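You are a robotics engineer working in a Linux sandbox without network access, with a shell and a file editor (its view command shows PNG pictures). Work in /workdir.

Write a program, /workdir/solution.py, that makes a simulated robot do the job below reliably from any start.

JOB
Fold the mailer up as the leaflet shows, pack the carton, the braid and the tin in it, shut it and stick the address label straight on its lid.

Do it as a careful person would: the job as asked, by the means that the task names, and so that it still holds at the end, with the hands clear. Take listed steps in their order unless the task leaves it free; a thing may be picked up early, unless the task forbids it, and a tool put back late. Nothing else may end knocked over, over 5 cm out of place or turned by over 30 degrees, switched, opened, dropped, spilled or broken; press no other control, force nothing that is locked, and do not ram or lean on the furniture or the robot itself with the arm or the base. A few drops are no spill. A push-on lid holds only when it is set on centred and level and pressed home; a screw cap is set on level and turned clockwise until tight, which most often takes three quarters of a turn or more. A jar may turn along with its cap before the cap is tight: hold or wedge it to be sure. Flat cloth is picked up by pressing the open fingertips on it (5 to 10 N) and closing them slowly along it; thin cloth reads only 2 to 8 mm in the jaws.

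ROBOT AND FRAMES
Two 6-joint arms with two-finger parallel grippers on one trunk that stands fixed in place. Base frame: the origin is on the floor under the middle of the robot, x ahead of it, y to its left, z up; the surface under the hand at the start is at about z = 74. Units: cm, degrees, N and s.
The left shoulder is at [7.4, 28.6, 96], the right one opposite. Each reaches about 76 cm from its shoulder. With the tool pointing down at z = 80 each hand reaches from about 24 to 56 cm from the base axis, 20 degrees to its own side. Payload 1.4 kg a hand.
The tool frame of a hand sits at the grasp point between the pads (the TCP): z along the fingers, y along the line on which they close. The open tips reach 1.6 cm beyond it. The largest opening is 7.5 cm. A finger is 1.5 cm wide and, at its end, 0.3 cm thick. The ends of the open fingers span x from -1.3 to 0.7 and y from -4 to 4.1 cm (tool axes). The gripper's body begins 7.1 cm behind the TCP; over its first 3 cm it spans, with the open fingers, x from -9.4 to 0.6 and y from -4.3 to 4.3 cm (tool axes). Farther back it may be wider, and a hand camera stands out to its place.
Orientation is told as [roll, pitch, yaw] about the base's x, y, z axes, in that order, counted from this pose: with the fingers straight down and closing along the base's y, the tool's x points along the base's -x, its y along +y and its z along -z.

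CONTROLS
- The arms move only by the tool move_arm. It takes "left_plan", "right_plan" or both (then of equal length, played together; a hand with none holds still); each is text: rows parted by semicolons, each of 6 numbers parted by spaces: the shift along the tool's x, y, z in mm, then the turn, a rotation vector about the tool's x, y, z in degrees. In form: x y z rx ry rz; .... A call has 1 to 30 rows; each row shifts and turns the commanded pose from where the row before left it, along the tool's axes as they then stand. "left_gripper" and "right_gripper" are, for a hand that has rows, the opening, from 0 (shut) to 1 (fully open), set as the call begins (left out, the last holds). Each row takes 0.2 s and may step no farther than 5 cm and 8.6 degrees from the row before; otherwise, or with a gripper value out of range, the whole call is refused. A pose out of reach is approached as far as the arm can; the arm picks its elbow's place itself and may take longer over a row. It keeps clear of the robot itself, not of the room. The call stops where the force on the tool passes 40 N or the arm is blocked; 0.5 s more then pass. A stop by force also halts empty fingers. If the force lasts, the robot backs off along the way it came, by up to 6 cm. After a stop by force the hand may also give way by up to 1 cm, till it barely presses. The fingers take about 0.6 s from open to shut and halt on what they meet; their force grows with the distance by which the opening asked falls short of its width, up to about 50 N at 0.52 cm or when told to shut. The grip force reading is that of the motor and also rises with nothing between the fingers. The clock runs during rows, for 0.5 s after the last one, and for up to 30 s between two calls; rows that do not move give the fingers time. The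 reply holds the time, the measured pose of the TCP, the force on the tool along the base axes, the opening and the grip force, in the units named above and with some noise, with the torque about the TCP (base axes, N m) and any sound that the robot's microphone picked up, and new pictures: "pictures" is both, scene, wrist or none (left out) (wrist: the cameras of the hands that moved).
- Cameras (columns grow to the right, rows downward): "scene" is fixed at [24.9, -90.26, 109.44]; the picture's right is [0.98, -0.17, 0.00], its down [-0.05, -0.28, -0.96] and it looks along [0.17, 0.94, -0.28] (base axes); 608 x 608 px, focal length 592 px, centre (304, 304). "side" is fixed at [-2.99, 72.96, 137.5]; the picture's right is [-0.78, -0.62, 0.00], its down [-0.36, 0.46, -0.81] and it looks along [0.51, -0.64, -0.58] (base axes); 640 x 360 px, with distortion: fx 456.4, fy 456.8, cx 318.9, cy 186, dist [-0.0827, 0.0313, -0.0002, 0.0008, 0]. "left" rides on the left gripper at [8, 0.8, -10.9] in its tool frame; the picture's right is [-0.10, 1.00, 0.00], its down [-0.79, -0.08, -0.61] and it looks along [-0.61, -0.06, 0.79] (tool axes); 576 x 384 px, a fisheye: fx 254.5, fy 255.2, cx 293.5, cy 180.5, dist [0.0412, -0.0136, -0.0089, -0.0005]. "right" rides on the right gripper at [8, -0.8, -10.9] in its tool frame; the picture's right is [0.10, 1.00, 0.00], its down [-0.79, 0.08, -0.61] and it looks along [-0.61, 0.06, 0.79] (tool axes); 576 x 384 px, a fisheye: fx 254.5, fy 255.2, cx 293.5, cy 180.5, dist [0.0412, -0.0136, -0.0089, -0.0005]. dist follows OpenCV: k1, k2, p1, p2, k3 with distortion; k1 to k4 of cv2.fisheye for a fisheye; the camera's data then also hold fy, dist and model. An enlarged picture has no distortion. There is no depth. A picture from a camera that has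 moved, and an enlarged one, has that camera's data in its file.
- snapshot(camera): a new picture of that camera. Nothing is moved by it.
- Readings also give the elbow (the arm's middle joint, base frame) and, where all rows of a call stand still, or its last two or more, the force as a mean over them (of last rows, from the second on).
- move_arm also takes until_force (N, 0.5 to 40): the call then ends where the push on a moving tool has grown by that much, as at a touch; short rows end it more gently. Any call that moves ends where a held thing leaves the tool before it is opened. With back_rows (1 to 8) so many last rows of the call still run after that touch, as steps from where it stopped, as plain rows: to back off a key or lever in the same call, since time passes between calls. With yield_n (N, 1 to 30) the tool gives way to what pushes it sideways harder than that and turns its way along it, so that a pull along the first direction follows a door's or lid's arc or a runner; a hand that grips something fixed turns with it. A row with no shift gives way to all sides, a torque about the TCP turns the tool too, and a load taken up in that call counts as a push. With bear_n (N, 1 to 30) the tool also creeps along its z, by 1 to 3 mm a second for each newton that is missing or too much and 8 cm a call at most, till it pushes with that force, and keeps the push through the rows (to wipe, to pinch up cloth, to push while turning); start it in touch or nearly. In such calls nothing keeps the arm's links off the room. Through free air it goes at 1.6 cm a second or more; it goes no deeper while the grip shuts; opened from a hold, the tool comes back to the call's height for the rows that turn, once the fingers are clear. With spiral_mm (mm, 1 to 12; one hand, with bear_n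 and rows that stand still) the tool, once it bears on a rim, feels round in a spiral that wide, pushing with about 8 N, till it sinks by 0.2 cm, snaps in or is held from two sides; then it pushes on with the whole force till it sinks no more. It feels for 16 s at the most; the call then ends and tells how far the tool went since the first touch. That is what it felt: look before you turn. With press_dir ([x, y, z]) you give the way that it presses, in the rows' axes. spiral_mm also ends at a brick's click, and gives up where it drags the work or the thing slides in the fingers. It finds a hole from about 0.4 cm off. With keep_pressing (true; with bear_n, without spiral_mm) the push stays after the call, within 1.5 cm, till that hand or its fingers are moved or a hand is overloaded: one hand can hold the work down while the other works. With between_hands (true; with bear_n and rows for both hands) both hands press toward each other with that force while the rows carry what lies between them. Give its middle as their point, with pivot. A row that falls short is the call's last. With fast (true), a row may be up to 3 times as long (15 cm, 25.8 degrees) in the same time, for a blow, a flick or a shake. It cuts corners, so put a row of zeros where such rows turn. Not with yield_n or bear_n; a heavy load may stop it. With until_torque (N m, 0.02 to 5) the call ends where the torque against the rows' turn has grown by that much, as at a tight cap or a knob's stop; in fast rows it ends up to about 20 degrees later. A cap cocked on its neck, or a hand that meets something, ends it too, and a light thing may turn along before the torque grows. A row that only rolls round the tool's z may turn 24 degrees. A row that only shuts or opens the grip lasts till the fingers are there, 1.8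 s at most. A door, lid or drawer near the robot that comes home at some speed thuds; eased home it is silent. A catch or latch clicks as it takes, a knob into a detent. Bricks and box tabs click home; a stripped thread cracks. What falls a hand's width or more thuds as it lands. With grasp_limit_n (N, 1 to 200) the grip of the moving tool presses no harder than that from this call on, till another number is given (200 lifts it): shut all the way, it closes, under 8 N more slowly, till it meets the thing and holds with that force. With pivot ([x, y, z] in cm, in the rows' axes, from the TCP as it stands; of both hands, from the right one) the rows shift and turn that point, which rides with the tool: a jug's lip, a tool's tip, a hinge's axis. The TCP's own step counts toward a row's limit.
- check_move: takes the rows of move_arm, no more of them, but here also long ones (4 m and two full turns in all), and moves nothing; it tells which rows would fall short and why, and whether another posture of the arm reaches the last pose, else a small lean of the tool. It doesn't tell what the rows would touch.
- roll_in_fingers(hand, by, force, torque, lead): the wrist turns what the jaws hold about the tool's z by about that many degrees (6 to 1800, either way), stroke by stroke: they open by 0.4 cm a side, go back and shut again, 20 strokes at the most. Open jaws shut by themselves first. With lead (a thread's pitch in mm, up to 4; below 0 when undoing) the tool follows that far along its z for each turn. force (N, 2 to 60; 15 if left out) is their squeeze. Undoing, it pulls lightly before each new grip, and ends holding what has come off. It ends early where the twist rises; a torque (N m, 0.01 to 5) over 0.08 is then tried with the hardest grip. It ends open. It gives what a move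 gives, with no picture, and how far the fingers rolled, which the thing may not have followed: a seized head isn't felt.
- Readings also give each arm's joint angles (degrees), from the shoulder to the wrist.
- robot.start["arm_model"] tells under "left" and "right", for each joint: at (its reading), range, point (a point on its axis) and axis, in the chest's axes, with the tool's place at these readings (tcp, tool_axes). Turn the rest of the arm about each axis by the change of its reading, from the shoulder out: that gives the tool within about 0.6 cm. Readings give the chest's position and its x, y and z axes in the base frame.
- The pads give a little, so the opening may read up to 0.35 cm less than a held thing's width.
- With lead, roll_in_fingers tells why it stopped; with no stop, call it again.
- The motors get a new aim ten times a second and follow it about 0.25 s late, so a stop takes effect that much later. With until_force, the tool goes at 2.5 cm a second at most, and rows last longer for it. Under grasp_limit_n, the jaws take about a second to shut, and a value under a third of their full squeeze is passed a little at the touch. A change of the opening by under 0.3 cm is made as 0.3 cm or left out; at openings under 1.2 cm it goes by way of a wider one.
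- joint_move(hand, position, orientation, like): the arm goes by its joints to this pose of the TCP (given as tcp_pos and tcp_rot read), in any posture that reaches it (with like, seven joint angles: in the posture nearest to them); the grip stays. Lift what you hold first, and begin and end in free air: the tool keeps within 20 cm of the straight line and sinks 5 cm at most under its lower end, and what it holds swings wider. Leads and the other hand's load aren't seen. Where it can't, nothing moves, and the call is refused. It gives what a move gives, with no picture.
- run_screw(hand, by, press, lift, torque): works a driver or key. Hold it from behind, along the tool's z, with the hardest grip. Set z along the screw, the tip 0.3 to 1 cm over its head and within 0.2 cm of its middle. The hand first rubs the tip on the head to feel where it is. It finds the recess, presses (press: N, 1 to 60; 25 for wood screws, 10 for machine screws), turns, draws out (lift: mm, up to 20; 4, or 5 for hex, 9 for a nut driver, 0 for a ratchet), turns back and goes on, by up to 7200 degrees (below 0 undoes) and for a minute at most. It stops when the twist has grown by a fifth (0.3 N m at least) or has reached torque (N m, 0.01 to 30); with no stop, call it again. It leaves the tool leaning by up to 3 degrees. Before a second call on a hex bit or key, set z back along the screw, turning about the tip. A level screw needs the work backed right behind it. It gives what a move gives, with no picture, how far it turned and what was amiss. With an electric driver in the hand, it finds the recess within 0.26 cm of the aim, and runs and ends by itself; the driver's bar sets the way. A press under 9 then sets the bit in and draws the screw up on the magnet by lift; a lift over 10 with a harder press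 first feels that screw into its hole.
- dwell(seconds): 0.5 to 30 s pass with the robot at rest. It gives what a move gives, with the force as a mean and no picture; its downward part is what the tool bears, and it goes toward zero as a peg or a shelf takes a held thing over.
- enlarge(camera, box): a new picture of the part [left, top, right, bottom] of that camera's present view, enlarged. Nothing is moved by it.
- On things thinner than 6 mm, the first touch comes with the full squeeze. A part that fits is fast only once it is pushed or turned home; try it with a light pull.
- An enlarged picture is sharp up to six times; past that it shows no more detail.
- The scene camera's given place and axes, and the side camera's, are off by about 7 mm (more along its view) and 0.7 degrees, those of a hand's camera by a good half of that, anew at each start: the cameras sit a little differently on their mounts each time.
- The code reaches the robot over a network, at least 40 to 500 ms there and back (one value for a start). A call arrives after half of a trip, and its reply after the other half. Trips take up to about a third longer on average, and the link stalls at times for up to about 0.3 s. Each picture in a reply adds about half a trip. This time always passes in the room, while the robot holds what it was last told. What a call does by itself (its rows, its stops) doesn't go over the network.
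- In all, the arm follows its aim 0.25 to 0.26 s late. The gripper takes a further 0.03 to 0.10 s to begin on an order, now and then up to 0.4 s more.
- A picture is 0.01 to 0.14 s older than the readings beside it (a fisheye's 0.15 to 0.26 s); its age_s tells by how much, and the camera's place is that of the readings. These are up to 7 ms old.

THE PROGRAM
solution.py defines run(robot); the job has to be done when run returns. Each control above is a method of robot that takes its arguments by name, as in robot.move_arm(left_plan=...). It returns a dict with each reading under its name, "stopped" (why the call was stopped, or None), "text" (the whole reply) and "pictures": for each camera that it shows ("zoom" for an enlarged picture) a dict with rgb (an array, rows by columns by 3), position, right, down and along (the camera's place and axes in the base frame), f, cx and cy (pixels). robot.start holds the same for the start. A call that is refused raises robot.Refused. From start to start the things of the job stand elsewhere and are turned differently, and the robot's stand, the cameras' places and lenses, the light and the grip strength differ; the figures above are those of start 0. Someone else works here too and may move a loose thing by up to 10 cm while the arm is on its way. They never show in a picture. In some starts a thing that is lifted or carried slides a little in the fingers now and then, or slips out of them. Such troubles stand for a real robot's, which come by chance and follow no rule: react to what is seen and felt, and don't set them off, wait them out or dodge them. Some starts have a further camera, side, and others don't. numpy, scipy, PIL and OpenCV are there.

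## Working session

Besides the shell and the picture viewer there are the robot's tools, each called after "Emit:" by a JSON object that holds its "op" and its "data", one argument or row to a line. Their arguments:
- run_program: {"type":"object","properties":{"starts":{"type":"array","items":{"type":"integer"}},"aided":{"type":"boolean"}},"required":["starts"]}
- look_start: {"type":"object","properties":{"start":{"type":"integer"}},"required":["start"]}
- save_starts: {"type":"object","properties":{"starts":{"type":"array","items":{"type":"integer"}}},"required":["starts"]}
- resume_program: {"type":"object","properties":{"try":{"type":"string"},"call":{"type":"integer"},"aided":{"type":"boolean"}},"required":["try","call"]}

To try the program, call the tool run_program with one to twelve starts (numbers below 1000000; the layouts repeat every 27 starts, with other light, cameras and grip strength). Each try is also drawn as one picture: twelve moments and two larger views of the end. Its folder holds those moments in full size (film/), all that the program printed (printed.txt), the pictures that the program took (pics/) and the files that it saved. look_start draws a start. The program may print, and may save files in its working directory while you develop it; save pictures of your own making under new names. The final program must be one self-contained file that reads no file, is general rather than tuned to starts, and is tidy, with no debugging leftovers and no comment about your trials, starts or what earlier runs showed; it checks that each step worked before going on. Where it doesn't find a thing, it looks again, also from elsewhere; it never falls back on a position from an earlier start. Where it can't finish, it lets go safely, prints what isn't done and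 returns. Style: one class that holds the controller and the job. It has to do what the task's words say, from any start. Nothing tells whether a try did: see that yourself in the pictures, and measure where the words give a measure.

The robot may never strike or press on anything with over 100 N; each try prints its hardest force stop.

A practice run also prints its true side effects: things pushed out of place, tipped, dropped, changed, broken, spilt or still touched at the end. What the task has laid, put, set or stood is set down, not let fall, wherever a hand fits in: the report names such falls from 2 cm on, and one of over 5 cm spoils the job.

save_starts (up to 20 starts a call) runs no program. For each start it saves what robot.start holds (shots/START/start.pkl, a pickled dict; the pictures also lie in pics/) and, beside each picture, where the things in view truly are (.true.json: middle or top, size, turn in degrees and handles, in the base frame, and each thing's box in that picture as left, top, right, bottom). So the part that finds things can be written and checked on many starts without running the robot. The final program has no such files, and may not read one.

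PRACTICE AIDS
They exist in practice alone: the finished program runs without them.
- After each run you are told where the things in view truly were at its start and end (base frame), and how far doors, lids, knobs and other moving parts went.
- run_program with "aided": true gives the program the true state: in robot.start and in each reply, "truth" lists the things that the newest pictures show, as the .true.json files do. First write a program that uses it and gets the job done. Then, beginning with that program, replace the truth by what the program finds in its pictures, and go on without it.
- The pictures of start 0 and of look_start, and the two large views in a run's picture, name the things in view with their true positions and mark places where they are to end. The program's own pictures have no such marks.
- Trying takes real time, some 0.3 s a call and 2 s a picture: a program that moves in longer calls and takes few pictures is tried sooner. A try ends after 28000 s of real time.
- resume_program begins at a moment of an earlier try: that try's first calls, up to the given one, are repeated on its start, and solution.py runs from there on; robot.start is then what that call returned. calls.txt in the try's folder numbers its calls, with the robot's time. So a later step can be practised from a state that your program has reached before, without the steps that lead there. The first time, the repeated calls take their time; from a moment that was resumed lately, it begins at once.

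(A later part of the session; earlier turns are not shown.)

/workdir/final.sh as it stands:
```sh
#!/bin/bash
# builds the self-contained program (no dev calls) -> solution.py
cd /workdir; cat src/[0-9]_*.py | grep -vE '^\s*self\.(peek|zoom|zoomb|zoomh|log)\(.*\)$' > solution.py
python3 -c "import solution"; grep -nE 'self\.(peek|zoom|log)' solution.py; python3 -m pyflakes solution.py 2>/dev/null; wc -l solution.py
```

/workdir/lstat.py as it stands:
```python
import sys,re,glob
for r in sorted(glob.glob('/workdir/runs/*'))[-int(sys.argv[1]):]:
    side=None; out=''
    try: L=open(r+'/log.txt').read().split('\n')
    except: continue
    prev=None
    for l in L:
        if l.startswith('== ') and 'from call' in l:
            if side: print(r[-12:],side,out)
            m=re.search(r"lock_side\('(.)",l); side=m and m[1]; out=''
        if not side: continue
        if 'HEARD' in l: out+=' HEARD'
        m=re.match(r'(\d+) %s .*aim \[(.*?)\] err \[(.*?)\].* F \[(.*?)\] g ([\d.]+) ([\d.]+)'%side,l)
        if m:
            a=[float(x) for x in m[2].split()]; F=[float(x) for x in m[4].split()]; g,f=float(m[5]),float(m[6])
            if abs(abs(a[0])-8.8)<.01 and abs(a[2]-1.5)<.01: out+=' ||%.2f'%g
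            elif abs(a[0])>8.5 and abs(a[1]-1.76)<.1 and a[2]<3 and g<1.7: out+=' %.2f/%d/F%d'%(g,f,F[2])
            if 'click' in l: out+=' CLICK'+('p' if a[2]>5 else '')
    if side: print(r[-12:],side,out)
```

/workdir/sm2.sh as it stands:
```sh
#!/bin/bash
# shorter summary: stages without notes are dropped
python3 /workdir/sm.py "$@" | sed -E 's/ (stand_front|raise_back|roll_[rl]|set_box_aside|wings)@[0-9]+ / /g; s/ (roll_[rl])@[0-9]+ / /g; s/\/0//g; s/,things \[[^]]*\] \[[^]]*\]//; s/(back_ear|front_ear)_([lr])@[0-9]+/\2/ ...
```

Emit:
{"op": "run_program", "data": {
  "starts": [1062,1048,1055,1043,1038],
  "aided": true
}}

```text
start 1062: the program ran to its end; ended at 727 s after 411 calls; force stops 0; side effects: none; picture: runs/132_start1062/film.png
truly, at the start (base frame, cm): mailer middle [42.6, -3.6, 74.1], turned -108.0 degrees; carton middle [48.4, -42.0, 75.2], turned 94.0 degrees; mailer inside top [43.0, -3.7, 74.3], turned -108.0 degrees; braid middle [40.2, -42.1, 75.2], turned 87.0 degrees; tin middle [31.9, -42.2, 75.2], turned 99.0 degrees; address label middle [44.7, 29.9, 81.5], turned -89.0 degrees; label feeder middle [48.8, 30.0, 77.7], turned -89.0 degrees; mailer right inner wall middle [36.0, -23.4, 74.1], turned to 0.0 degrees (shut 90.0, open 0.0); mailer right wall top middle [37.3, -19.7, 74.1], turned to 0.0 degrees (shut 90.0, open 0.0); mailer right outer wall middle [38.5, -15.9, 74.1], turned to -0.0 degrees (shut 90.0, open 0.0); mailer right front ear middle [30.9, -11.5, 74.1], turned to -0.0 degrees (shut 90.0, open 0.0); order tray middle [40.2, -42.1, 74.6], turned 91.0 degrees; mailer right back ear middle [47.3, -17.0, 74.1], turned to 0.0 degrees (shut 90.0, open 0.0); mailer left inner wall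 middle [49.3, 16.2, 74.1], turned to 0.0 degrees (shut 90.0, open 0.0); mailer left front ear middle [38.0, 9.9, 74.1], turned to -0.0 degrees (shut 90.0, open 0.0); mailer front wall middle [34.3, -0.8, 74.1], turned to 0.0 degrees (shut 90.0, open 0.0)
truly, at the end (base frame, cm): mailer middle [42.4, -7.1, 74.1], turned -83.0 degrees; carton middle [42.6, -4.3, 75.1], turned -173.0 degrees; mailer inside top [42.8, -7.0, 74.3], turned -83.0 degrees; braid middle [43.0, -10.3, 75.1], turned -173.0 degrees; tin middle [42.2, -4.5, 76.7], turned 156.0 degrees; address label middle [42.9, -9.0, 81.4], turned -84.0 degrees; mailer right wall top middle [43.5, -16.0, 81.4], turned to 91.6 degrees (shut 90.0, open 0.0); mailer right front ear middle [40.6, -16.4, 77.7], turned to 89.5 degrees (shut 90.0, open 0.0); mailer right lid wing middle [43.6, -14.6, 78.6], turned to 102.9 degrees (shut 90.0, open 0.0); mailer right outer wall middle [43.6, -16.4, 77.8], turned to 89.6 degrees (shut 90.0, open 0.0); mailer right inner wall middle [43.5, -15.6, 77.9], turned to 87.9 degrees (shut 90.0, open 0.0); mailer right back ear middle [46.3, -15.7, 77.6], turned to 89.5 degrees (shut 90.0, open 0.0); mailer left wall top middle [41.4, 1.9, 81.5], turned to 86.8 degrees (shut 90.0, open 0.0); mailer lid middle [42.5, -7.1, 81.2], turned to 91.5 degrees (shut 90.0, open 0.0); mailer left outer wall middle [41.3, 2.2, 77.8], turned to 89.6 degrees (shut 90.0, open 0.0); mailer left front ear middle [38.5, 1.5, 77.7], turned to 89.5 degrees (shut 90.0, open 0.0)
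truly, parts that move: mailer right inner wall turns from 90 (shut) to 0 (open) degrees: 0 at the start, 0 to 110.2 on the way, 87.9 at the end; mailer right wall top turns from 90 (shut) to 0 (open) degrees: 0 at the start, 0 to 99.1 on the way, 91.6 at the end; mailer right outer wall turns from 90 (shut) to 0 (open) degrees: -0 at the start, -0 to 90.4 on the way, 89.6 at the end; mailer right front ear turns from 90 (shut) to 0 (open) degrees: -0 at the start, -27.9 to 172 on the way, 89.5 at the end; mailer right back ear turns from 90 (shut) to 0 (open) degrees: 0 at the start, 0 to 172 on the way, 89.5 at the end; mailer left inner wall turns from 90 (shut) to 0 (open) degrees: 0 at the start, 0 to 111 on the way, 92.7 at the end; mailer left front ear turns from 90 (shut) to 0 (open) degrees: -0 at the start, -27.9 to 172 on the way, 89.5 at the end; mailer front wall turns from 90 (shut) to 0 (open) degrees: 0 at the start, 0 to 146.9 on the way, 89.3 at the end

start 1048: the program ran to its end; ended at 727 s after 407 calls; force stops 0; side effects: none; picture: runs/132_start1048/film.png
truly, at the start (base frame, cm): mailer middle [42.3, -17.4, 74.1], turned -111.0 degrees; carton middle [45.1, -43.8, 75.2], turned -108.0 degrees; mailer inside top [42.7, -17.5, 74.3], turned -111.0 degrees; braid middle [52.8, -46.7, 75.2], turned -115.0 degrees; tin middle [60.5, -49.7, 75.2], turned -103.0 degrees; address label middle [44.3, 24.7, 81.5], turned -58.0 degrees; mailer left front ear middle [38.4, -3.7, 74.1], turned to -0.0 degrees (shut 90.0, open 0.0); mailer front wall middle [34.2, -14.2, 74.1], turned to -0.0 degrees (shut 90.0, open 0.0); mailer left outer wall middle [47.1, -5.3, 74.1], turned to -0.0 degrees (shut 90.0, open 0.0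); mailer left wall top middle [48.6, -1.6, 74.1], turned to 0.0 degrees (shut 90.0, open 0.0); mailer left inner wall middle [50.0, 2.0, 74.1], turned to 0.0 degrees (shut 90.0, open 0.0); mailer right front ear middle [30.2, -24.7, 74.1], turned to -0.0 degrees (shut 90.0, open 0.0); mailer left back ear middle [54.5, -10.1, 74.1], turned to 0.0 degrees (shut 90.0, open 0.0); mailer right inner wall middle [34.7, -36.8, 74.1], turned to 0.0 degrees (shut 90.0, open 0.0); mailer back wall middle [50.6, -20.6, 74.1], turned to -0.0 degrees (shut 90.0, open 0.0); mailer right outer wall middle [37.6, -29.5, 74.1], turned to -0.0 degrees (shut 90.0, open 0.0)
truly, at the end (base frame, cm): mailer middle [38.5, -10.3, 74.1], turned -98.0 degrees; carton middle [39.0, -7.6, 75.1], turned -8.0 degrees; mailer inside top [38.9, -10.3, 74.3], turned -98.0 degrees; braid middle [38.6, -13.5, 75.1], turned 172.0 degrees; tin middle [39.0, -7.4, 76.7], turned -81.0 degrees; address label middle [38.2, -12.3, 81.4], turned -98.0 degrees; mailer right wall top middle [37.2, -19.2, 81.4], turned to 91.6 degrees (shut 90.0, open 0.0); mailer right front ear middle [34.3, -18.8, 77.7], turned to 89.5 degrees (shut 90.0, open 0.0); mailer right lid wing middle [37.6, -17.8, 78.6], turned to 102.9 degrees (shut 90.0, open 0.0); mailer right outer wall middle [37.1, -19.5, 77.8], turned to 89.6 degrees (shut 90.0, open 0.0); mailer right inner wall middle [37.2, -18.8, 77.9], turned to 87.8 degrees (shut 90.0, open 0.0); mailer right back ear middle [39.9, -19.6, 77.6], turned to 89.5 degrees (shut 90.0, open 0.0); mailer left wall top middle [39.8, -1.3, 81.5], turned to 85.4 degrees (shut 90.0, open 0.0); mailer lid middle [38.5, -10.3, 81.2], turned to 91.5 degrees (shut 90.0, open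 0.0); mailer left outer wall middle [39.8, -1.0, 77.8], turned to 89.6 degrees (shut 90.0, open 0.0); mailer left front ear middle [36.9, -0.9, 77.7], turned to 89.5 degrees (shut 90.0, open 0.0)
truly, parts that move: mailer left front ear turns from 90 (shut) to 0 (open) degrees: -0 at the start, -35.6 to 172 on the way, 89.5 at the end; mailer front wall turns from 90 (shut) to 0 (open) degrees: -0 at the start, -0 to 148.9 on the way, 89.3 at the end; mailer left outer wall turns from 90 (shut) to 0 (open) degrees: -0 at the start, -0 to 90.4 on the way, 89.6 at the end; mailer left wall top turns from 90 (shut) to 0 (open) degrees: 0 at the start, 0 to 99.2 on the way, 85.4 at the end; mailer left inner wall turns from 90 (shut) to 0 (open) degrees: 0 at the start, 0 to 104.7 on the way, 94 at the end; mailer right front ear turns from 90 (shut) to 0 (open) degrees: -0 at the start, -35.6 to 172 on the way, 89.5 at the end; mailer left back ear turns from 90 (shut) to 0 (open) degrees: 0 at the start, 0 to 172 on the way, 89.5 at the end; mailer right inner wall turns from 90 (shut) to 0 (open) degrees: 0 at the start, 0 to 109.7 on the way, 87.8 at the end

start 1055: the program ran to its end; ended at 883 s after 430 calls; force stops 0; side effects: none; picture: runs/132_start1055/film.png
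truly, at the start (base frame, cm): mailer middle [39.3, 2.9, 74.1], turned -25.0 degrees; carton middle [33.9, -24.0, 75.2], turned -113.0 degrees; mailer inside top [39.5, 3.2, 74.3], turned -25.0 degrees; braid middle [41.3, -27.5, 75.2], turned -120.0 degrees; tin middle [48.8, -31.1, 75.2], turned -108.0 degrees; address label middle [38.7, 43.0, 81.5], turned -68.0 degrees; order tray middle [41.3, -27.5, 74.6], turned -116.0 degrees; mailer left outer wall middle [27.6, 8.4, 74.1], turned to -0.0 degrees (shut 90.0, open 0.0); mailer left back ear middle [32.8, 15.5, 74.1], turned to 0.0 degrees (shut 90.0, open 0.0); mailer front wall middle [35.5, -5.0, 74.1], turned to 0.0 degrees (shut 90.0, open 0.0); mailer left wall top middle [24.0, 10.2, 74.1], turned to 0.0 degrees (shut 90.0, open 0.0); mailer right front ear middle [45.8, -9.8, 74.1], turned to -0.0 degrees (shut 90.0, open 0.0); mailer left inner wall middle [20.4, 11.8, 74.1], turned to 0.0 degrees (shut 90.0, open 0.0); mailer back wall middle [43.1, 10.8, 74.1], turned to -0.0 degrees (shut 90.0, open 0.0); mailer left front ear middle [25.4, -0.1, 74.1], turned to -0.0 degrees (shut 90.0, open 0.0); mailer left lid wing middle [36.9, 23.2, 74.1], turned to 0.0 degrees (shut 90.0, open 0.0)
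truly, at the end (base frame, cm): mailer middle [40.7, 5.9, 74.1], turned -84.0 degrees; carton middle [41.3, 8.6, 75.1], turned -174.0 degrees; mailer inside top [41.1, 5.9, 74.3], turned -84.0 degrees; braid middle [41.7, 2.8, 75.1], turned -174.0 degrees; tin middle [41.1, 8.5, 76.7], turned -111.0 degrees; address label middle [41.0, 4.3, 81.4], turned -84.0 degrees; mailer right wall top middle [41.6, -3.1, 81.4], turned to 92.1 degrees (shut 90.0, open 0.0); mailer right lid wing middle [41.7, -1.6, 78.6], turned to 103.0 degrees (shut 90.0, open 0.0); mailer right outer wall middle [41.7, -3.4, 77.8], turned to 89.7 degrees (shut 90.0, open 0.0); mailer right back ear middle [44.4, -2.8, 77.6], turned to 89.9 degrees (shut 90.0, open 0.0); mailer left wall top middle [39.8, 14.9, 81.4], turned to 93.3 degrees (shut 90.0, open 0.0); mailer lid middle [40.8, 5.9, 81.2], turned to 91.5 degrees (shut 90.0, open 0.0); mailer left outer wall middle [39.8, 15.2, 77.8], turned to 89.7 degrees (shut 90.0, open 0.0); mailer left front ear middle [36.9, 14.5, 77.7], turned to 89.9 degrees (shut 90.0, open 0.0); mailer left inner wall middle [39.8, 14.5, 77.9], turned to 86.1 degrees (shut 90.0, open 0.0); mailer left lid wing middle [40.2, 13.5, 78.6], turned to 103.2 degrees (shut 90.0, open 0.0)
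truly, parts that move: mailer left outer wall turns from 90 (shut) to 0 (open) degrees: -0 at the start, -0 to 90.4 on the way, 89.7 at the end; mailer left back ear turns from 90 (shut) to 0 (open) degrees: 0 at the start, 0 to 172 on the way, 89.5 at the end; mailer front wall turns from 90 (shut) to 0 (open) degrees: 0 at the start, 0 to 148.6 on the way, 89.3 at the end; mailer left wall top turns from 90 (shut) to 0 (open) degrees: 0 at the start, -0.1 to 99.2 on the way, 93.3 at the end; mailer right front ear turns from 90 (shut) to 0 (open) degrees: -0 at the start, -34.1 to 172 on the way, 89.9 at the end; mailer left inner wall turns from 90 (shut) to 0 (open) degrees: 0 at the start, 0 to 110.9 on the way, 86.1 at the end; mailer back wall turns from 90 (shut) to 0 (open) degrees: -0 at the start, -0 to 91.1 on the way, 91 at the end; mailer left front ear turns from 90 (shut) to 0 (open) degrees: -0 at the start, -34.1 to 172 on the way, 89.9 at the end

start 1043: the program ran to its end; ended at 796 s after 400 calls; force stops 0; side effects: none; picture: runs/132_start1043/film.png
truly, at the start (base frame, cm): mailer middle [40.7, -9.7, 74.1], turned -37.0 degrees; carton middle [45.3, -36.3, 75.2], turned -123.0 degrees; mailer inside top [40.9, -9.4, 74.3], turned -37.0 degrees; braid middle [51.9, -41.1, 75.2], turned -130.0 degrees; tin middle [58.6, -46.0, 75.2], turned -118.0 degrees; address label middle [43.9, 29.1, 81.5], turned -56.0 degrees; mailer front wall middle [35.4, -16.6, 74.1], turned to 0.0 degrees (shut 90.0, open 0.0); label feeder middle [47.3, 31.4, 77.7], turned -56.0 degrees; mailer right front ear middle [44.4, -23.4, 74.1], turned to -0.0 degrees (shut 90.0, open 0.0); mailer left front ear middle [26.5, -9.7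, 74.1], turned to -0.0 degrees (shut 90.0, open 0.0); mailer right outer wall middle [51.0, -17.6, 74.1], turned to -0.0 degrees (shut 90.0, open 0.0); mailer left outer wall middle [30.4, -1.8, 74.1], turned to -0.0 degrees (shut 90.0, open 0.0); order tray middle [51.9, -41.1, 74.6], turned -126.0 degrees; mailer right wall top middle [54.2, -20.0, 74.1], turned to 0.0 degrees (shut 90.0, open 0.0); mailer left wall top middle [27.2, 0.6, 74.1], turned to -0.0 degrees (shut 90.0, open 0.0); mailer left lid wing middle [42.6, 10.7, 74.1], turned to 0.0 degrees (shut 90.0, open 0.0)
truly, at the end (base frame, cm): mailer middle [41.6, -7.9, 74.1], turned -88.0 degrees; carton middle [41.7, -5.1, 75.1], turned -179.0 degrees; mailer inside top [42.0, -7.8, 74.3], turned -88.0 degrees; braid middle [42.3, -11.2, 75.1], turned -178.0 degrees; tin middle [42.2, -5.4, 76.7], turned -97.0 degrees; address label middle [42.0, -9.8, 81.4], turned -88.0 degrees; mailer right wall top middle [42.0, -16.9, 81.5], turned to 86.5 degrees (shut 90.0, open 0.0); mailer right front ear middle [39.1, -17.0, 77.7], turned to 89.5 degrees (shut 90.0, open 0.0); mailer right lid wing middle [42.2, -15.4, 78.6], turned to 103.1 degrees (shut 90.0, open 0.0); mailer right outer wall middle [42.0, -17.2, 77.8], turned to 89.6 degrees (shut 90.0, open 0.0); mailer right inner wall middle [42.0, -16.5, 77.9], turned to 93.0 degrees (shut 90.0, open 0.0); mailer right back ear middle [44.8, -16.7, 77.6], turned to 89.5 degrees (shut 90.0, open 0.0); mailer left wall top middle [41.2, 1.2, 81.4], turned to 93.6 degrees (shut 90.0, open 0.0); mailer lid middle [41.6, -7.9, 81.2], turned to 91.5 degrees (shut 90.0, open 0.0); mailer left outer wall middle [41.2, 1.5, 77.8], turned to 89.6 degrees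 (shut 90.0, open 0.0); mailer left front ear middle [38.3, 1.0, 77.7], turned to 89.5 degrees (shut 90.0, open 0.0)
truly, parts that move: mailer front wall turns from 90 (shut) to 0 (open) degrees: 0 at the start, 0 to 147.1 on the way, 89.3 at the end; mailer right front ear turns from 90 (shut) to 0 (open) degrees: -0 at the start, -27.9 to 172 on the way, 89.5 at the end; mailer left front ear turns from 90 (shut) to 0 (open) degrees: -0 at the start, -27.9 to 172 on the way, 89.5 at the end; mailer right outer wall turns from 90 (shut) to 0 (open) degrees: -0 at the start, -0 to 90.4 on the way, 89.6 at the end; mailer left outer wall turns from 90 (shut) to 0 (open) degrees: -0 at the start, -0 to 90.4 on the way, 89.6 at the end; mailer right wall top turns from 90 (shut) to 0 (open) degrees: 0 at the start, 0 to 98.5 on the way, 86.5 at the end; mailer left wall top turns from 90 (shut) to 0 (open) degrees: -0 at the start, -0 to 99.2 on the way, 93.6 at the end; mailer left lid wing turns from 90 (shut) to 0 (open) degrees: 0 at the start, 0 to 172 on the way, 103.2 at the end

start 1038: the program ran to its end; ended at 736 s after 395 calls; force stops 0; side effects: none; picture: runs/132_start1038/film.png
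truly, at the start (base frame, cm): mailer middle [34.4, -2.3, 74.1], turned -75.0 degrees; carton middle [28.1, -40.4, 75.2], turned -91.0 degrees; mailer inside top [34.8, -2.2, 74.3], turned -75.0 degrees; braid middle [36.3, -41.0, 75.2], turned -98.0 degrees; tin middle [44.6, -41.6, 75.2], turned -86.0 degrees; address label middle [37.8, 32.8, 81.5], turned -59.0 degrees; mailer front wall middle [26.0, -4.7, 74.1], turned to -0.0 degrees (shut 90.0, open 0.0); mailer left front ear middle [23.1, 6.2, 74.1], turned to -0.0 degrees (shut 90.0, open 0.0); mailer left outer wall middle [31.0, 10.2, 74.1], turned to -0.0 degrees (shut 90.0, open 0.0); mailer left wall top middle [29.9, 14.0, 74.1], turned to 0.0 degrees (shut 90.0, open 0.0); mailer back wall middle [42.9, 0.0, 74.1], turned to -0.0 degrees (shut 90.0, open 0.0); mailer right front ear middle [29.0, -15.5, 74.1], turned to -0.0 degrees (shut 90.0, open 0.0); mailer left back ear middle [39.8, 10.8, 74.1], turned to 0.0 degrees (shut 90.0, open 0.0); mailer right outer wall middle [37.8, -14.9, 74.1], turned to -0.0 degrees (shut 90.0, open 0.0); mailer left inner wall middle [28.9, 17.8, 74.1], turned to 0.0 degrees (shut 90.0, open 0.0); mailer right back ear middle [45.7, -10.9, 74.1], turned to 0.0 degrees (shut 90.0, open 0.0)
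truly, at the end (base frame, cm): mailer middle [40.9, -4.2, 74.1], turned -89.0 degrees; carton middle [41.4, -1.6, 75.1], turned 1.0 degrees; mailer inside top [41.3, -4.2, 74.3], turned -89.0 degrees; braid middle [41.3, -7.6, 75.1], turned 0.0 degrees; tin middle [41.3, -1.7, 76.7], turned -55.0 degrees; address label middle [41.1, -6.2, 81.4], turned -89.0 degrees; mailer right wall top middle [41.1, -13.2, 81.4], turned to 91.8 degrees (shut 90.0, open 0.0); mailer right front ear middle [38.2, -13.3, 77.7], turned to 89.5 degrees (shut 90.0, open 0.0); mailer right lid wing middle [41.3, -11.8, 78.6], turned to 103.0 degrees (shut 90.0, open 0.0); mailer right outer wall middle [41.1, -13.6, 77.8], turned to 89.6 degrees (shut 90.0, open 0.0); mailer right inner wall middle [41.1, -12.9, 77.9], turned to 87.6 degrees (shut 90.0, open 0.0); mailer right back ear middle [43.9, -13.2, 77.6], turned to 89.5 degrees (shut 90.0, open 0.0); mailer left wall top middle [40.7, 4.8, 81.4], turned to 93.4 degrees (shut 90.0, open 0.0); mailer lid middle [40.9, -4.2, 81.2], turned to 91.5 degrees (shut 90.0, open 0.0); mailer left outer wall middle [40.7, 5.1, 77.8], turned to 89.6 degrees (shut 90.0, open 0.0); mailer left front ear middle [37.8, 4.7, 77.7], turned to 89.5 degrees (shut 90.0, open 0.0)
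truly, parts that move: mailer front wall turns from 90 (shut) to 0 (open) degrees: -0 at the start, -0 to 147.3 on the way, 89.3 at the end; mailer left front ear turns from 90 (shut) to 0 (open) degrees: -0 at the start, -27.9 to 172 on the way, 89.5 at the end; mailer left outer wall turns from 90 (shut) to 0 (open) degrees: -0 at the start, -0 to 90.4 on the way, 89.6 at the end; mailer left wall top turns from 90 (shut) to 0 (open) degrees: 0 at the start, -0.1 to 99.1 on the way, 93.4 at the end; mailer back wall turns from 90 (shut) to 0 (open) degrees: -0 at the start, -0 to 91.1 on the way, 91 at the end; mailer right front ear turns from 90 (shut) to 0 (open) degrees: -0 at the start, -27.9 to 172 on the way, 89.5 at the end; mailer left back ear turns from 90 (shut) to 0 (open) degrees: 0 at the start, 0 to 172 on the way, 89.5 at the end; mailer right outer wall turns from 90 (shut) to 0 (open) degrees: -0 at the start, -0 to 90.4 on the way, 89.6 at the end
```

```bash
cd /workdir && ./final.sh; ./sm2.sh 5; python3 lstat.py 5
```

```text
1907 solution.py
# 132_start1038 edge 18 square_up@11:(39 0 -90 0) r:bite True,92/92 l:bite True,89/92 stand_front@76:bite True,147,88 l:pinch 0.61,94/96 r:pinch 0.54,101/96 raise_back@132:33,69,87 lock_r@165:98,70,click change_hands@189:(38.5 -13.5 -90 0) lock_l@213:99,70,click pack@236:box [ 39.  -4. -92.],c7,c9,c8,IN(-2.9 0.6 1 0.9),b8,b9,b9,IN(3.2 0.4 0 0.7),t9,t10,t8,IN(-3.0 0.8 0.9) make_room_for_lid@304:box [ 40.5  -4.  -96. ] fold_tuck@334:tuck103/108,tuck103/108 shut_lid@342:lid87/60 stick_label@357:L10,L10,plan(-0.5 0 45 -1),held(-0.4 -0.1 1.00),stuck(0.5 1.00) END 395 real 970
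  off [ 0.  -0.   0.5]
# 132_start1043 edge 28 square_up@11:(39 -2 -90 0.03) r:bite True,91/93 l:bite True,90/93 stand_front@83:bite True,147,88 l:pinch 0.6,86/96 r:pinch 0.54,98/97 raise_back@140:31,64,87 lock_r@173:98,72,click change_hands@192:(38.5 -16 -85 0) lock_l@216:99,69,click pack@240:box [ 39.   0. -84.],c8,c7,c5(-0.3),IN(-3.0 0.5 -0 0.9),b8,b9(-0.3),b8,IN(3.1 0.8 1 0.9),t9,t9,t8,IN(-3.2 1.1 0.9) make_room_for_lid@308:box [ 40.5  -8.  -96. ] fold_tuck@338:tuck103/108,tuck103/108 shut_lid@346:lid87/60 stick_label@362:L10,L10,plan(-0.5 0 45 -1),held(-0.1 0.8 0.98),stuck(-0.1 1.00) END 400 real 1023
  off [-0.  -0.1  0.1]
# 132_start1048 edge 28 square_up@11:(39 -6 -90 0.03) r:bite True,90/91 l:bite True,89/91 stand_front@83:bite True,149,89 l:pinch 0.59,93/96 r:pinch 0.53,95/96 raise_back@137:35,71,87 lock_r@170:99,71,click change_hands@193:(38.5 -15.5 -80 0.01) lock_l@217:99,72,click,80,82 pack@247:box [ 37.5  -8.  -84. ],c9,c9,c8,IN(-3.0 0.3 0 0.9),b8,b9(0.1),b8,IN(2.9 0.6 1 0.8),t9,t9,t8,IN(-3.4 0.4 0.9) make_room_for_lid@315:box [  37.5  -10.  -104. ] fold_tuck@345:tuck101/108,tuck101/108 shut_lid@353:lid87/60 stick_label@369:L10,L10,plan(-0.5 0 45 -1),held(-0.1 -0.3 1.00),stuck(0.3 1.00) END 407 real 958
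  off [-0.  -0.  -0.1]
# 132_start1055 edge 18 square_up@11:(39 9.5 -90 0) r:bite True,89/93 l:bite True,93/94 stand_front@84:bite True,149,89 l:pinch 0.59,102/96 r:pinch 0.59,92/95 raise_back@140:33,69,87 lock_r@173:98,70,click change_hands@200:(38.5 -3.5 -90 0) lock_l@224:99,69,click pack@247:box [ 39.  10. -88.],c8,c9,c8,STOP263r,trouble,IN(77.2 19.5 38 0.0),c8,c9,c8,IN(-3.5 0.2 -0 0.9),b9,b9,b9,IN(3.0 0.4 -1 0.7),t9,t9,t6,IN(-3.0 0.6 0.9) make_room_for_lid@329:box [ 43.5   6.  -88. ] fold_tuck@359:tuck105/108,tuck105/108 shut_lid@367:lid87/60 stick_label@383:L10,L10,plan(0.1 8 45 -1),L10,L10,held(-0.2 0.6 0.96),stuck(0.0 0.92) END 430 real 1106
  off [-0.1  0.  -0.2]
# 132_start1062 edge 23 square_up@11:(39 -3 -90 0) r:bite True,92/91 l:bite True,89/91 stand_front@83:bite True,147,88 l:pinch 0.59,88/94 r:pinch 0.54,84/94 raise_back@140:30,66,87 lock_r@173:99,70,click change_hands@197:(38 -1 -80 0.03) lock_l@221:99,69,click pack@244:box [ 39.16  -1.81 -81.83],c8,c9,c8,IN(-3.0 0.8 0 0.9),b8,b9,b9,IN(3.0 0.6 2 0.8),t7,t8,t4,IN(-3.2 0.5 0.9) make_room_for_lid@312:box [ 40.5  -8.  -96. ] fold_tuck@342:tuck102/108,tuck102/108,tuck102/108 shut_lid@357:lid87/60 stick_label@373:L10,L10,plan(-0.5 0 45 -1),held(-0.0 0.8 0.98),stuck(-0.4 1.00) END 411 real 988
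  off [ 0.  -0.1 -0.3]
32_start1038 r  ||0.86 0.94/26/F12 CLICK
32_start1038 l  ||0.86 0.97/26/F21 CLICK
32_start1043 r  ||0.93 CLICK
32_start1043 l  ||0.87 0.96/31/F21 CLICK
32_start1048 r  ||0.90 0.95/34/F16 CLICK
32_start1048 l  ||1.88 ||0.87 CLICKp ||0.87 ||0.87
32_start1055 r  ||0.88 0.94/29/F18 CLICK
32_start1055 l  ||0.88 0.94/30/F16 CLICK
32_start1062 r  ||0.89 0.95/26/F14 CLICK
32_start1062 l  ||0.86 0.92/31/F22 CLICK
```

```bash
cd /workdir; cut -c1-230 runs/132_start1048/log.txt | awk '/lock_side\(.left/{p=1} /== pack/{p=0} p' | head -50; cut -c1-260 runs/132_start1055/log.txt | awk '/== pack/{p=1} p' | sed -n 14,48p
```

```text
== job.lock_side('left') from call 217 real 514
218 l t 370.0 aim [-7.94  0.4   7.98] err [-0.48  0.26  0.16] rot [0.7 0.7 0.7] F [-6. -2.  1.] g 5.4 0.1  
218 r t 370.0 aim [8.56 0.83 3.  ] err [ 0.02 -0.22 -0.34] rot [ 0. -0. -0.] F [ 1. -5. 18.] g 0.84 60.4  
219 l t 371.1 aim [-7.23  0.4   6.89] err [-0.13  0.26  0.39] rot [ 0.8 -0.2  0.3] F [-6. -2.  2.] g 5.4 0.0  
219 r t 371.1 aim [8.56 0.83 3.  ] err [ 0.11 -0.19 -0.33] rot [ 0.2 -0.3 -0.2] F [ 1. -5. 17.] g 0.84 59.8  
220 l t 373.1 aim [-6.99  0.4   1.72] err [0.22 0.29 0.54] rot [ 0.5 -0.7  0.2] F [0. 0. 4.] g 5.4 0.1  
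   T 221 lbe=90.2 lfe=95.0 liw=40.1 low=90.3 lwt=99.2 rbe=89.5 rfe=89.5 riw=87.3 row=90.0 rwt=93.2 [[39.0, -15.3, 74.1], -81.0, 0]
223 l t 376.0 aim [-8.1   0.4   1.51] err [0.02 0.29 0.44] rot [ 1.1 -0.1  0.3] F [-6. -3.  6.] g 2.69 6.5  
224 l t 377.9 aim [-8.8  0.4  1.5] err [0.38 0.26 0.5 ] rot [ 0.8 -1.1  0.6] F [-0.  1.  8.] g 1.88 14.9  
   T 225 lbe=90.0 lfe=90.0 liw=99.9 low=90.3 lwt=72.3 rbe=89.5 rfe=89.5 riw=87.2 row=90.0 rwt=93.3 [[39.1, -15.3, 74.1], -81.0, 0]
226 l t 378.9 aim [-8.8  0.4  1.5] err [-0.05  0.3   0.42] rot [1.2 0.2 0.6] F [3. 1. 7.] g 0.87 27.0  
227 l t 381.2 aim [-8.8 -1.1 10. ] err [-0.05  0.01 -0.27] rot [-0.4  0.4 -0.1] F [-1.  0. -2.] g 2.97 0.1  
228 l t 383.4 aim [-19.65   0.4    6.35] err [-0.05  0.02  0.07] rot [0.1 0.1 0.3] F [0. 0. 2.] g 7.45 0.1  click
229 l t 385.9 aim [-7.05  0.4   6.55] err [-0.05 -0.05  0.26] rot [ 0.5 -0.4 -0.2] F [-3. -1.  1.] g 7.45 0.0  
229 r t 385.9 aim [8.56 0.83 3.  ] err [-0.03 -0.25 -0.35] rot [ 0.3 -0.1 -0.1] F [ 2. -3. 15.] g 0.84 60.2  
230 l t 387.5 aim [-7.31  0.4   6.95] err [-0.07 -0.16 -0.03] rot [-0.1 -0.6  0.2] F [ 3.  3. -3.] g 5.46 0.1  
231 l t 389.3 aim [-7.23  0.4   6.89] err [ 0.01 -0.08  0.19] rot [-0.1 -0.8  0. ] F [-5. -2.  0.] g 5.46 0.0  
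231 r t 389.3 aim [8.56 0.83 3.  ] err [ 0.16 -0.23 -0.34] rot [ 0.1 -0.4 -0.2] F [ 0. -6. 16.] g 0.84 60.2  
232 l t 391.4 aim [-6.99  0.4   1.72] err [-0.1  -0.11  0.23] rot [-0.2 -0.3 -0.1] F [-0.  0.  3.] g 5.46 0.0  
   T 233 lbe=89.6 lfe=89.8 liw=98.9 low=89.7 lwt=80.5 rbe=89.5 rfe=89.5 riw=86.9 row=90.0 rwt=93.5 [[39.1, -15.4, 74.2], -81.0, 0]
234 l t 392.8 aim [-8.1   0.4   1.51] err [ 0.07 -0.14  0.17] rot [-0.3 -0.4  0.2] F [ 1. -0.  1.] g 2.94 0.1  
235 l t 394.6 aim [-8.8  0.4  1.5] err [-0.11 -0.09  0.12] rot [0.  0.3 0.3] F [-6. -2.  2.] g 0.87 40.5  
   T 236 lbe=89.6 lfe=89.6 liw=98.4 low=90.0 lwt=82.0 rbe=89.5 rfe=89.5 riw=86.9 row=90.0 rwt=93.5 [[39.2, -15.4, 74.2], -81.0, 0]
237 l t 395.6 aim [-8.8  0.4  1.5] err [-0.1  -0.08  0.12] rot [0.  0.3 0.3] F [-6. -2.  2.] g 0.87 40.2  
238 l t 397.9 aim [-8.8 -1.1 10. ] err [-0.02 -0.03 -0.17] rot [-0.2 -0.1 -0.1] F [-1. -1. -2.] g 2.97 0.0  
239 l t 401.5 aim [-8.7  -0.    8.86] err [-0.01  0.02  0.33] rot [0.2 0.1 0.3] F [-0. -0.  2.] g 0.0 43.7  
240 l t 402.5 aim [-8.7  -0.    7.96] err [-0.07 -0.05  0.29] rot [0.1 0.1 0.3] F [-0.  0.  2.] g 0.0 43.8  
241 l t 403.4 aim [-8.7  -0.    7.66] err [-0.04 -0.03  0.33] rot [0.1 0.2 0.2] F [0. 1. 2.] g 0.0 43.9  
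242 l t 404.2 aim [-8.7  -0.    7.36] err [-0.12 -0.09  0.32] rot [0.1 0.2 0.2] F [0. 1. 1.] g 0.0 43.5  
243 l t 405.0 aim [-8.7  -0.    7.06] err [-0.11 -0.03  0.5 ] rot [0.2 0.1 0.3] F [6. 3. 5.] g 0.0 43.6  
244 l t 406.6 aim [-8.7  -0.    7.18] err [-0.46 -0.13 -0.25] rot [0.3 0.4 0.4] F [-2. -3. 27.] g 0.0 43.9  
245 l t 407.5 aim [-8.7  -0.    7.37] err [-0.37 -0.08 -0.31] rot [0.3 0.3 0.4] F [-1. -1. 24.] g 0.0 43.5  
== press l 22 up -0.29 felt 24 in 6
246 l t 412.5 aim [-13.   -1.5  13. ] err [ 0.04 -0.    0.  ] rot [-0.2 -0.4 -0.3] F [ 4.  2. -1.] g 0.0 44.4  
   T 256 lbe=89.5 lfe=89.5 liw=85.9 low=89.6 lwt=93.5 [[39.2, 10.2, 74.1], -88.0, 0]
== good carton [ 33.95 -23.8  -21.25] 0.4 0.83
257 r t 498.3 aim [34.11 -6.51  8.1 ] err [ 0.21 -0.04 -0.03] rot [-0.  -0.4 -0.7] F [-0.  4. -1.] g 6.58 0.0  
   T 258 lbe=89.5 lfe=89.5 liw=85.9 low=89.6 lwt=93.5 rfe=89.5 rwt=93.3 [[39.2, 10.2, 74.1], -88.0, 0]
== good carton [ 33.77 -23.76 -22.5 ] 0.5 0.88
259 r t 500.4 aim [34.07 -6.69  4.4 ] err [ 0.1  -0.01  0.1 ] rot [ 0.3 -0.  -0.2] F [-0.  0.  2.] g 6.58 0.1  
   T 260 lbe=89.5 lfe=89.5 liw=85.9 low=89.6 lwt=93.5 rfe=89.5 row=89.6 [[39.2, 10.2, 74.1], -88.0, 0]
== good carton [ 33.85 -23.71 -22.5 ] 0.5 0.82
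261 r t 503.3 aim [34.01 -6.61  1.2 ] err [0.06 0.   0.18] rot [ 0.2  0.1 -0. ] F [0. 0. 2.] g 6.58 0.0  
262 r t 507.4 aim [34.01 -6.61  1.2 ] err [ 0.05 -0.    0.01] rot [ 0.1  0.  -0.1] F [-1. -0. -1.] g 4.72 10.6  
263 r t 510.0 aim [34.01 -6.61 10.2 ] err [ 0.09 -0.02  0.04] rot [ 0.6  0.1 -0.2] F [-1.  1. -0.] g 3.15 0.2 stopped in row 6 (right hand): the held thing left the tool; 
== trouble
264 r t 511.1 aim [34.1  -6.62 10.68] err [ 0.02  0.02 -0.07] rot [-0.  -0.1 -0. ] F [ 1. -1. -1.] g 1.65 0.1  
265 r t 515.6 aim [10. -7. 13.] err [-0.18  0.04  0.13] rot [0.1 0.5 0.3] F [ 4. -4. -2.] g 0.0 24.7  
266 r t 520.0 aim [-0. -2. 13.] err [-0.13  0.05  0.3 ] rot [0.3 0.1 0. ] F [ 2. -2.  0.] g 7.49 0.1  
   T 267 bw=89.3 fw=89.2 lwt=93.5 rfe=89.5 riw=86.1 rwt=93.3 [[39.2, 10.2, 74.1], -88.0, 0]
== inside carton [77.23 19.46] 37.64243198564735 0.0
268 r t 525.0 aim [15. -6. 16.] err [ 0.01 -0.12 -0.08] rot [-0.3 -0.3  0.2] F [0. 1. 0.] g 7.49 0.0  
269 r t 527.5 aim [37.97 -4.29 19.  ] err [ 0.07  0.03 -0.08] rot [ 0.1 -0.5 -0.6] F [ 0. -2. -2.] g 7.49 0.1  
   T 270 lbe=89.5 lfe=89.5 liw=85.9 low=89.6 lwt=93.5 [[39.2, 10.2, 74.1], -88.0, 0]
== good carton [ 33.7  -24.2  -18.75] 0.4 0.81
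271 r t 531.6 aim [34.5  -6.77  8.1 ] err [ 0.17 -0.04 -0.03] rot [-0.2 -0.5 -0.3] F [ 1.  2. -2.] g 6.47 0.0  
   T 272 lbe=89.5 lfe=89.5 liw=85.9 low=89.6 lwt=93.5 rfe=89.5 rwt=93.3 [[39.2, 10.2, 74.1], -88.0, 0]
== good carton [ 33.69 -24.15 -17.5 ] 0.45 0.87
273 r t 533.9 aim [34.46 -6.77  4.35] err [ 0.18 -0.14  0.07] rot [-0.  -0.4 -0.6] F [-1. -4.  2.] g 6.47 0.0  
   T 274 lbe=89.5 lfe=89.5 liw=85.9 low=89.6 lwt=93.5 rfe=89.5 row=89.6 [[39.2, 10.2, 74.1], -88.0, 0]
== good carton [ 33.73 -24.11 -17.89] 0.45 0.8
275 r t 536.8 aim [34.42 -6.73  1.15] err [ 0.16 -0.05  0.07] rot [-0.1 -0.4  0. ] F [ 1.  2. -2.] g 6.47 0.0  
276 r t 541.0 aim [34.42 -6.73  1.15] err [0.1  0.03 0.06] rot [ 0.2 -0.1 -0.2] F [-0. -1. -0.] g 4.72 8.9  
277 r t 543.0 aim [34.42 -6.73 10.15] err [0.11 0.06 0.02] rot [-0.1 -0.2 -0.2] F [ 0.  0. -3.] g 4.72 8.9  
278 r t 547.1 aim [24.  -1.2 10.7] err [ 0.11 -0.18 -0.02] rot [-0.4  0.1  0.6] F [ 2. -2.  1.] g 4.72 9.1  
   T 279 lwt=93.5 rbe=89.5 rfe=89.5 riw=86.1 row=89.6 rwt=93.3 [[39.2, 10.2, 74.1], -88.0, 0]
   T 280 lwt=93.5 rbe=89.5 rfe=89.5 riw=86.1 row=89.6 rwt=93.3 [[39.2, 10.2, 74.1], -88.0, 0]
== loc 0 [ 39.    10.24 -87.48] {}
== agree 0.96
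```

```bash
cd /workdir && sed -n '/def room_from_box/,$p' src/4_pack.py
```

```text
    def room_from_box(self, target):
        """How far a hand in this pose of the base frame keeps from the open box, leaving its fingers aside."""
        tcp, tool, _ = self.to_mailer(target)
        outside = np.abs((tcp + HAND_BALLS[:, :3] @ tool.T)[:, None] - OPEN_BOX[:, 0]) - OPEN_BOX[:, 1]
        return (np.linalg.norm(outside.clip(0), axis=2).min(1) - HAND_BALLS[:, 3]).min()

    def sight_good(self, name, near=False):
        """Where, and how high, the right camera sees one of the goods outside the box, if it does."""
        view = self.view('right')
        mailer = cv2.dilate(cover(view, mailer_rims(self.place, self.angles)), np.ones((15, 15)))
        place, floor, share = find_good(view, good_evidence(view, name) * (1 - mailer), name, TRAY, near)
        self.log('== good', name, place, round(floor, 2), round(share, 2))
        return place if share > .12 else None, floor

    def search_good(self, name):
        """Looks over the tray and round it until one of the goods is seen; gives its place."""
        middle, shoulder = (self.tray.min(0) + self.tray.max(0)) / 2, self.arms['right']['points'][0, :2]
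        beside = self.to_base(pose((19, -3, 0), np.eye(3)))[0][:2]
        for spot in [*(middle + [(-5, 0), (-14, 2), (6, 3), (7, -9), (-8, -10)]), beside]:
            out, reach = unit(spot - shoulder), np.linalg.norm(spot - shoulder)
            place = np.r_[shoulder + out * np.clip(reach, 28, 48), np.degrees(np.arctan2(*out[::-1])) - 90]

            def at(pitch):
                return pose(19 * Z, across('right', 0, pitch))

            pitches = np.arange(np.clip(2 * (reach - 28), -25, 0), 46, 5)
            pitch = self.least_pitch('right', lambda p: [at(p)], pitches, place)
            self.drive({'right': self.swing('right', at(pitch), place)}, {'right': OPENING}, step=4)
            place = self.sight_good(name)[0]
            if place is not None:
                return place
        return None

    @staticmethod
    def on_good(u, v, z):
        """The pose that holds one of the goods with its underside's middle at a point."""
        return pose((u, v - .2, z + .7), across('right', 0, 34))

    def holds_good(self, name):
        return abs(self.gap('right') - GOODS[name][0][0]) < .7

    def pick_good(self, name, place):
        """Closes in on one of the goods, looking again on the way, and lifts it; tells whether that worked."""
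        def ease(place):
            turn = np.linalg.norm(spin_of(self.aim['right'][1].T @ self.to_base(self.on_good(0, 0, 0), place)[1]))
            room = min(self.room_from_box(self.to_base(self.on_good(0, 0, z), place)) for z in (0, 9))
            return min(6, room + 1, self.leeway('right', [self.on_good(0, 0, z) for z in (0, 4)], place)) - .01 * turn

        def at(up):
            tcp, axes, _ = self.on_good(0, 0, floor + up)
            return self.hover('right', tcp + TIP * axes[:, 2], axes, place)

        floor = TRAY
        for look, up in enumerate((7, 3.2, 3.2, 3.2, 3.2)):
            place = max((place + turn * Z for turn in range(0, 360, 20 if name == 'tin' else 180)), key=ease)
            self.drive({'right': self.swing('right', at(up), place)}, {'right': GOODS[name][0][0] + 1.8})
            seen, floor = self.sight_good(name, near=True)
            if seen is None:
                return False
            change = np.r_[seen[:2] - place[:2], 0 if name == 'tin' else (seen[2] - place[2] + 90) % 180 - 90]
            place = place + change
            if look and (np.abs(change) < [1, 1, 10]).all():
                break
        else:
            return False
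        self.go('right', at(2), at(0), place=place, step=.7, hold=1)
        self.go('right', at(0), place=place, grip=0, hold=9, grasp_limit_n=7)
        if not self.holds_good(name):
            self.go('right', at(0), at(0), at(0), at(7), place=place, grip=OPENING)
            return False
        self.carrying, self.way_back = name, [self.to_base(at(up), place) for up in (9, 2, 0)]
        self.go('right', at(1), at(2), at(4), at(9), place=place, step=2)
        return True

    def set_good_down(self, name, u, floor):
        """Carries one of the goods over the side wall and sets it down toward the back, clear of the tuck."""
        self.drive({'right': self.swing('right', self.on_good(24, -1, 10))})
        self.look()
        if not self.holds_good(name):
            raise Trouble(f'the {name} slipped out of the fingers')
        self.go('right', self.on_good(13, -1, 10), self.on_good(u, -1, 9.5), self.on_good(u, .1, 8.5))
        self.go('right', self.on_good(u, .1, floor + 6), self.on_good(u, .1, floor + 2), step=1.2)
        self.go('right', self.on_good(u, .9, floor + .9), self.on_good(u, .9, floor + .1), step=.5, hold=1)
        self.carrying = None
        self.go('right', *[self.on_good(u, .9, floor + .1)] * 3, self.on_good(u, .7, floor + 2), self.on_good(u, .1, 8),
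                self.on_good(u + 3, -1, 10), self.aside('right', 10, -7, 13), grip=GOODS[name][0][0] + .8, step=2)

    def lies_in_box(self, name, floor):
        """Looks into the box from above; tells whether one of the goods lies there."""
        looking = [self.hover('right', point, along('right')) for point in ((10, -7, 13), (0, -2, 13))]
        self.drive({'right': self.swing('right', self.aside('right', 10, -7, 13))})
        self.go('right', *looking, grip=OPENING)
        view, (origin, axes) = self.view('right'), frame_of(self.place)
        corners = origin + np.c_[rectangle(np.array([17, 10])), [floor + THICK] * 4] @ axes.T
        inside = cv2.fillPoly(np.zeros(view['light'].shape, np.uint8), [np.int32(project(view, corners))], 1) > 0
        place, _, share = find_good(view, np.where(inside, good_evidence(view, name, inside), -1), name, floor)
        self.log('== inside', name, (place[:2] - origin[:2]) @ axes[:2, :2], place[2] - self.place[2], round(share, 2))
        self.go('right', looking[0], self.aside('right', 15, -6))
        return share > .25

    def pack_good(self, name, u, floor):
        """Takes one of the goods from the tray and sets it down in the box."""
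        for _ in range(6):
            try:
                place = None if self.carrying else self.search_good(name)
                if place is not None and not self.pick_good(name, place):
                    continue
                if self.carrying:
                    self.set_good_down(name, u, floor)
            except Trouble:
                self.log('== trouble')
                self.carrying = self.carrying if self.holds_good(name) else None
                self.drive({'right': [raised_to(self.aim['right'], 12)]})
            if not self.carrying and self.lies_in_box(name, floor):
                return
        raise Trouble(f'the {name} could not be packed')

    def pack(self):
        """Sets the box well away from the tray, as the hand's camera stands far out in picking, and fills it."""
        self.angles.update(back=89.5, front=89, lid=0)
        room = np.r_[grid(range(-13, 22, 2), range(-6, 7, 2)), grid(range(13, 28, 2), range(2, 21, 2))] @ [1, 1j]
        self.move_box(room, [('right', self.on_good(*point)) for point in ((3, 0, 2), (-3, 1, 0), (-3, 0, 9))])
        self.pack_good('carton', -2.8, CARD)
        self.pack_good('braid', 3.1, CARD)
        self.pack_good('tin', -2.8, CARD + THICK)
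```

```bash
cd /workdir && ./final.sh && wc -l solution.py && diff -r src src_132 && echo same && grep -n "self.peek\|self.zoom\|self.log" solution.py | head
```

```text
1907 solution.py
1907 solution.py
same
```

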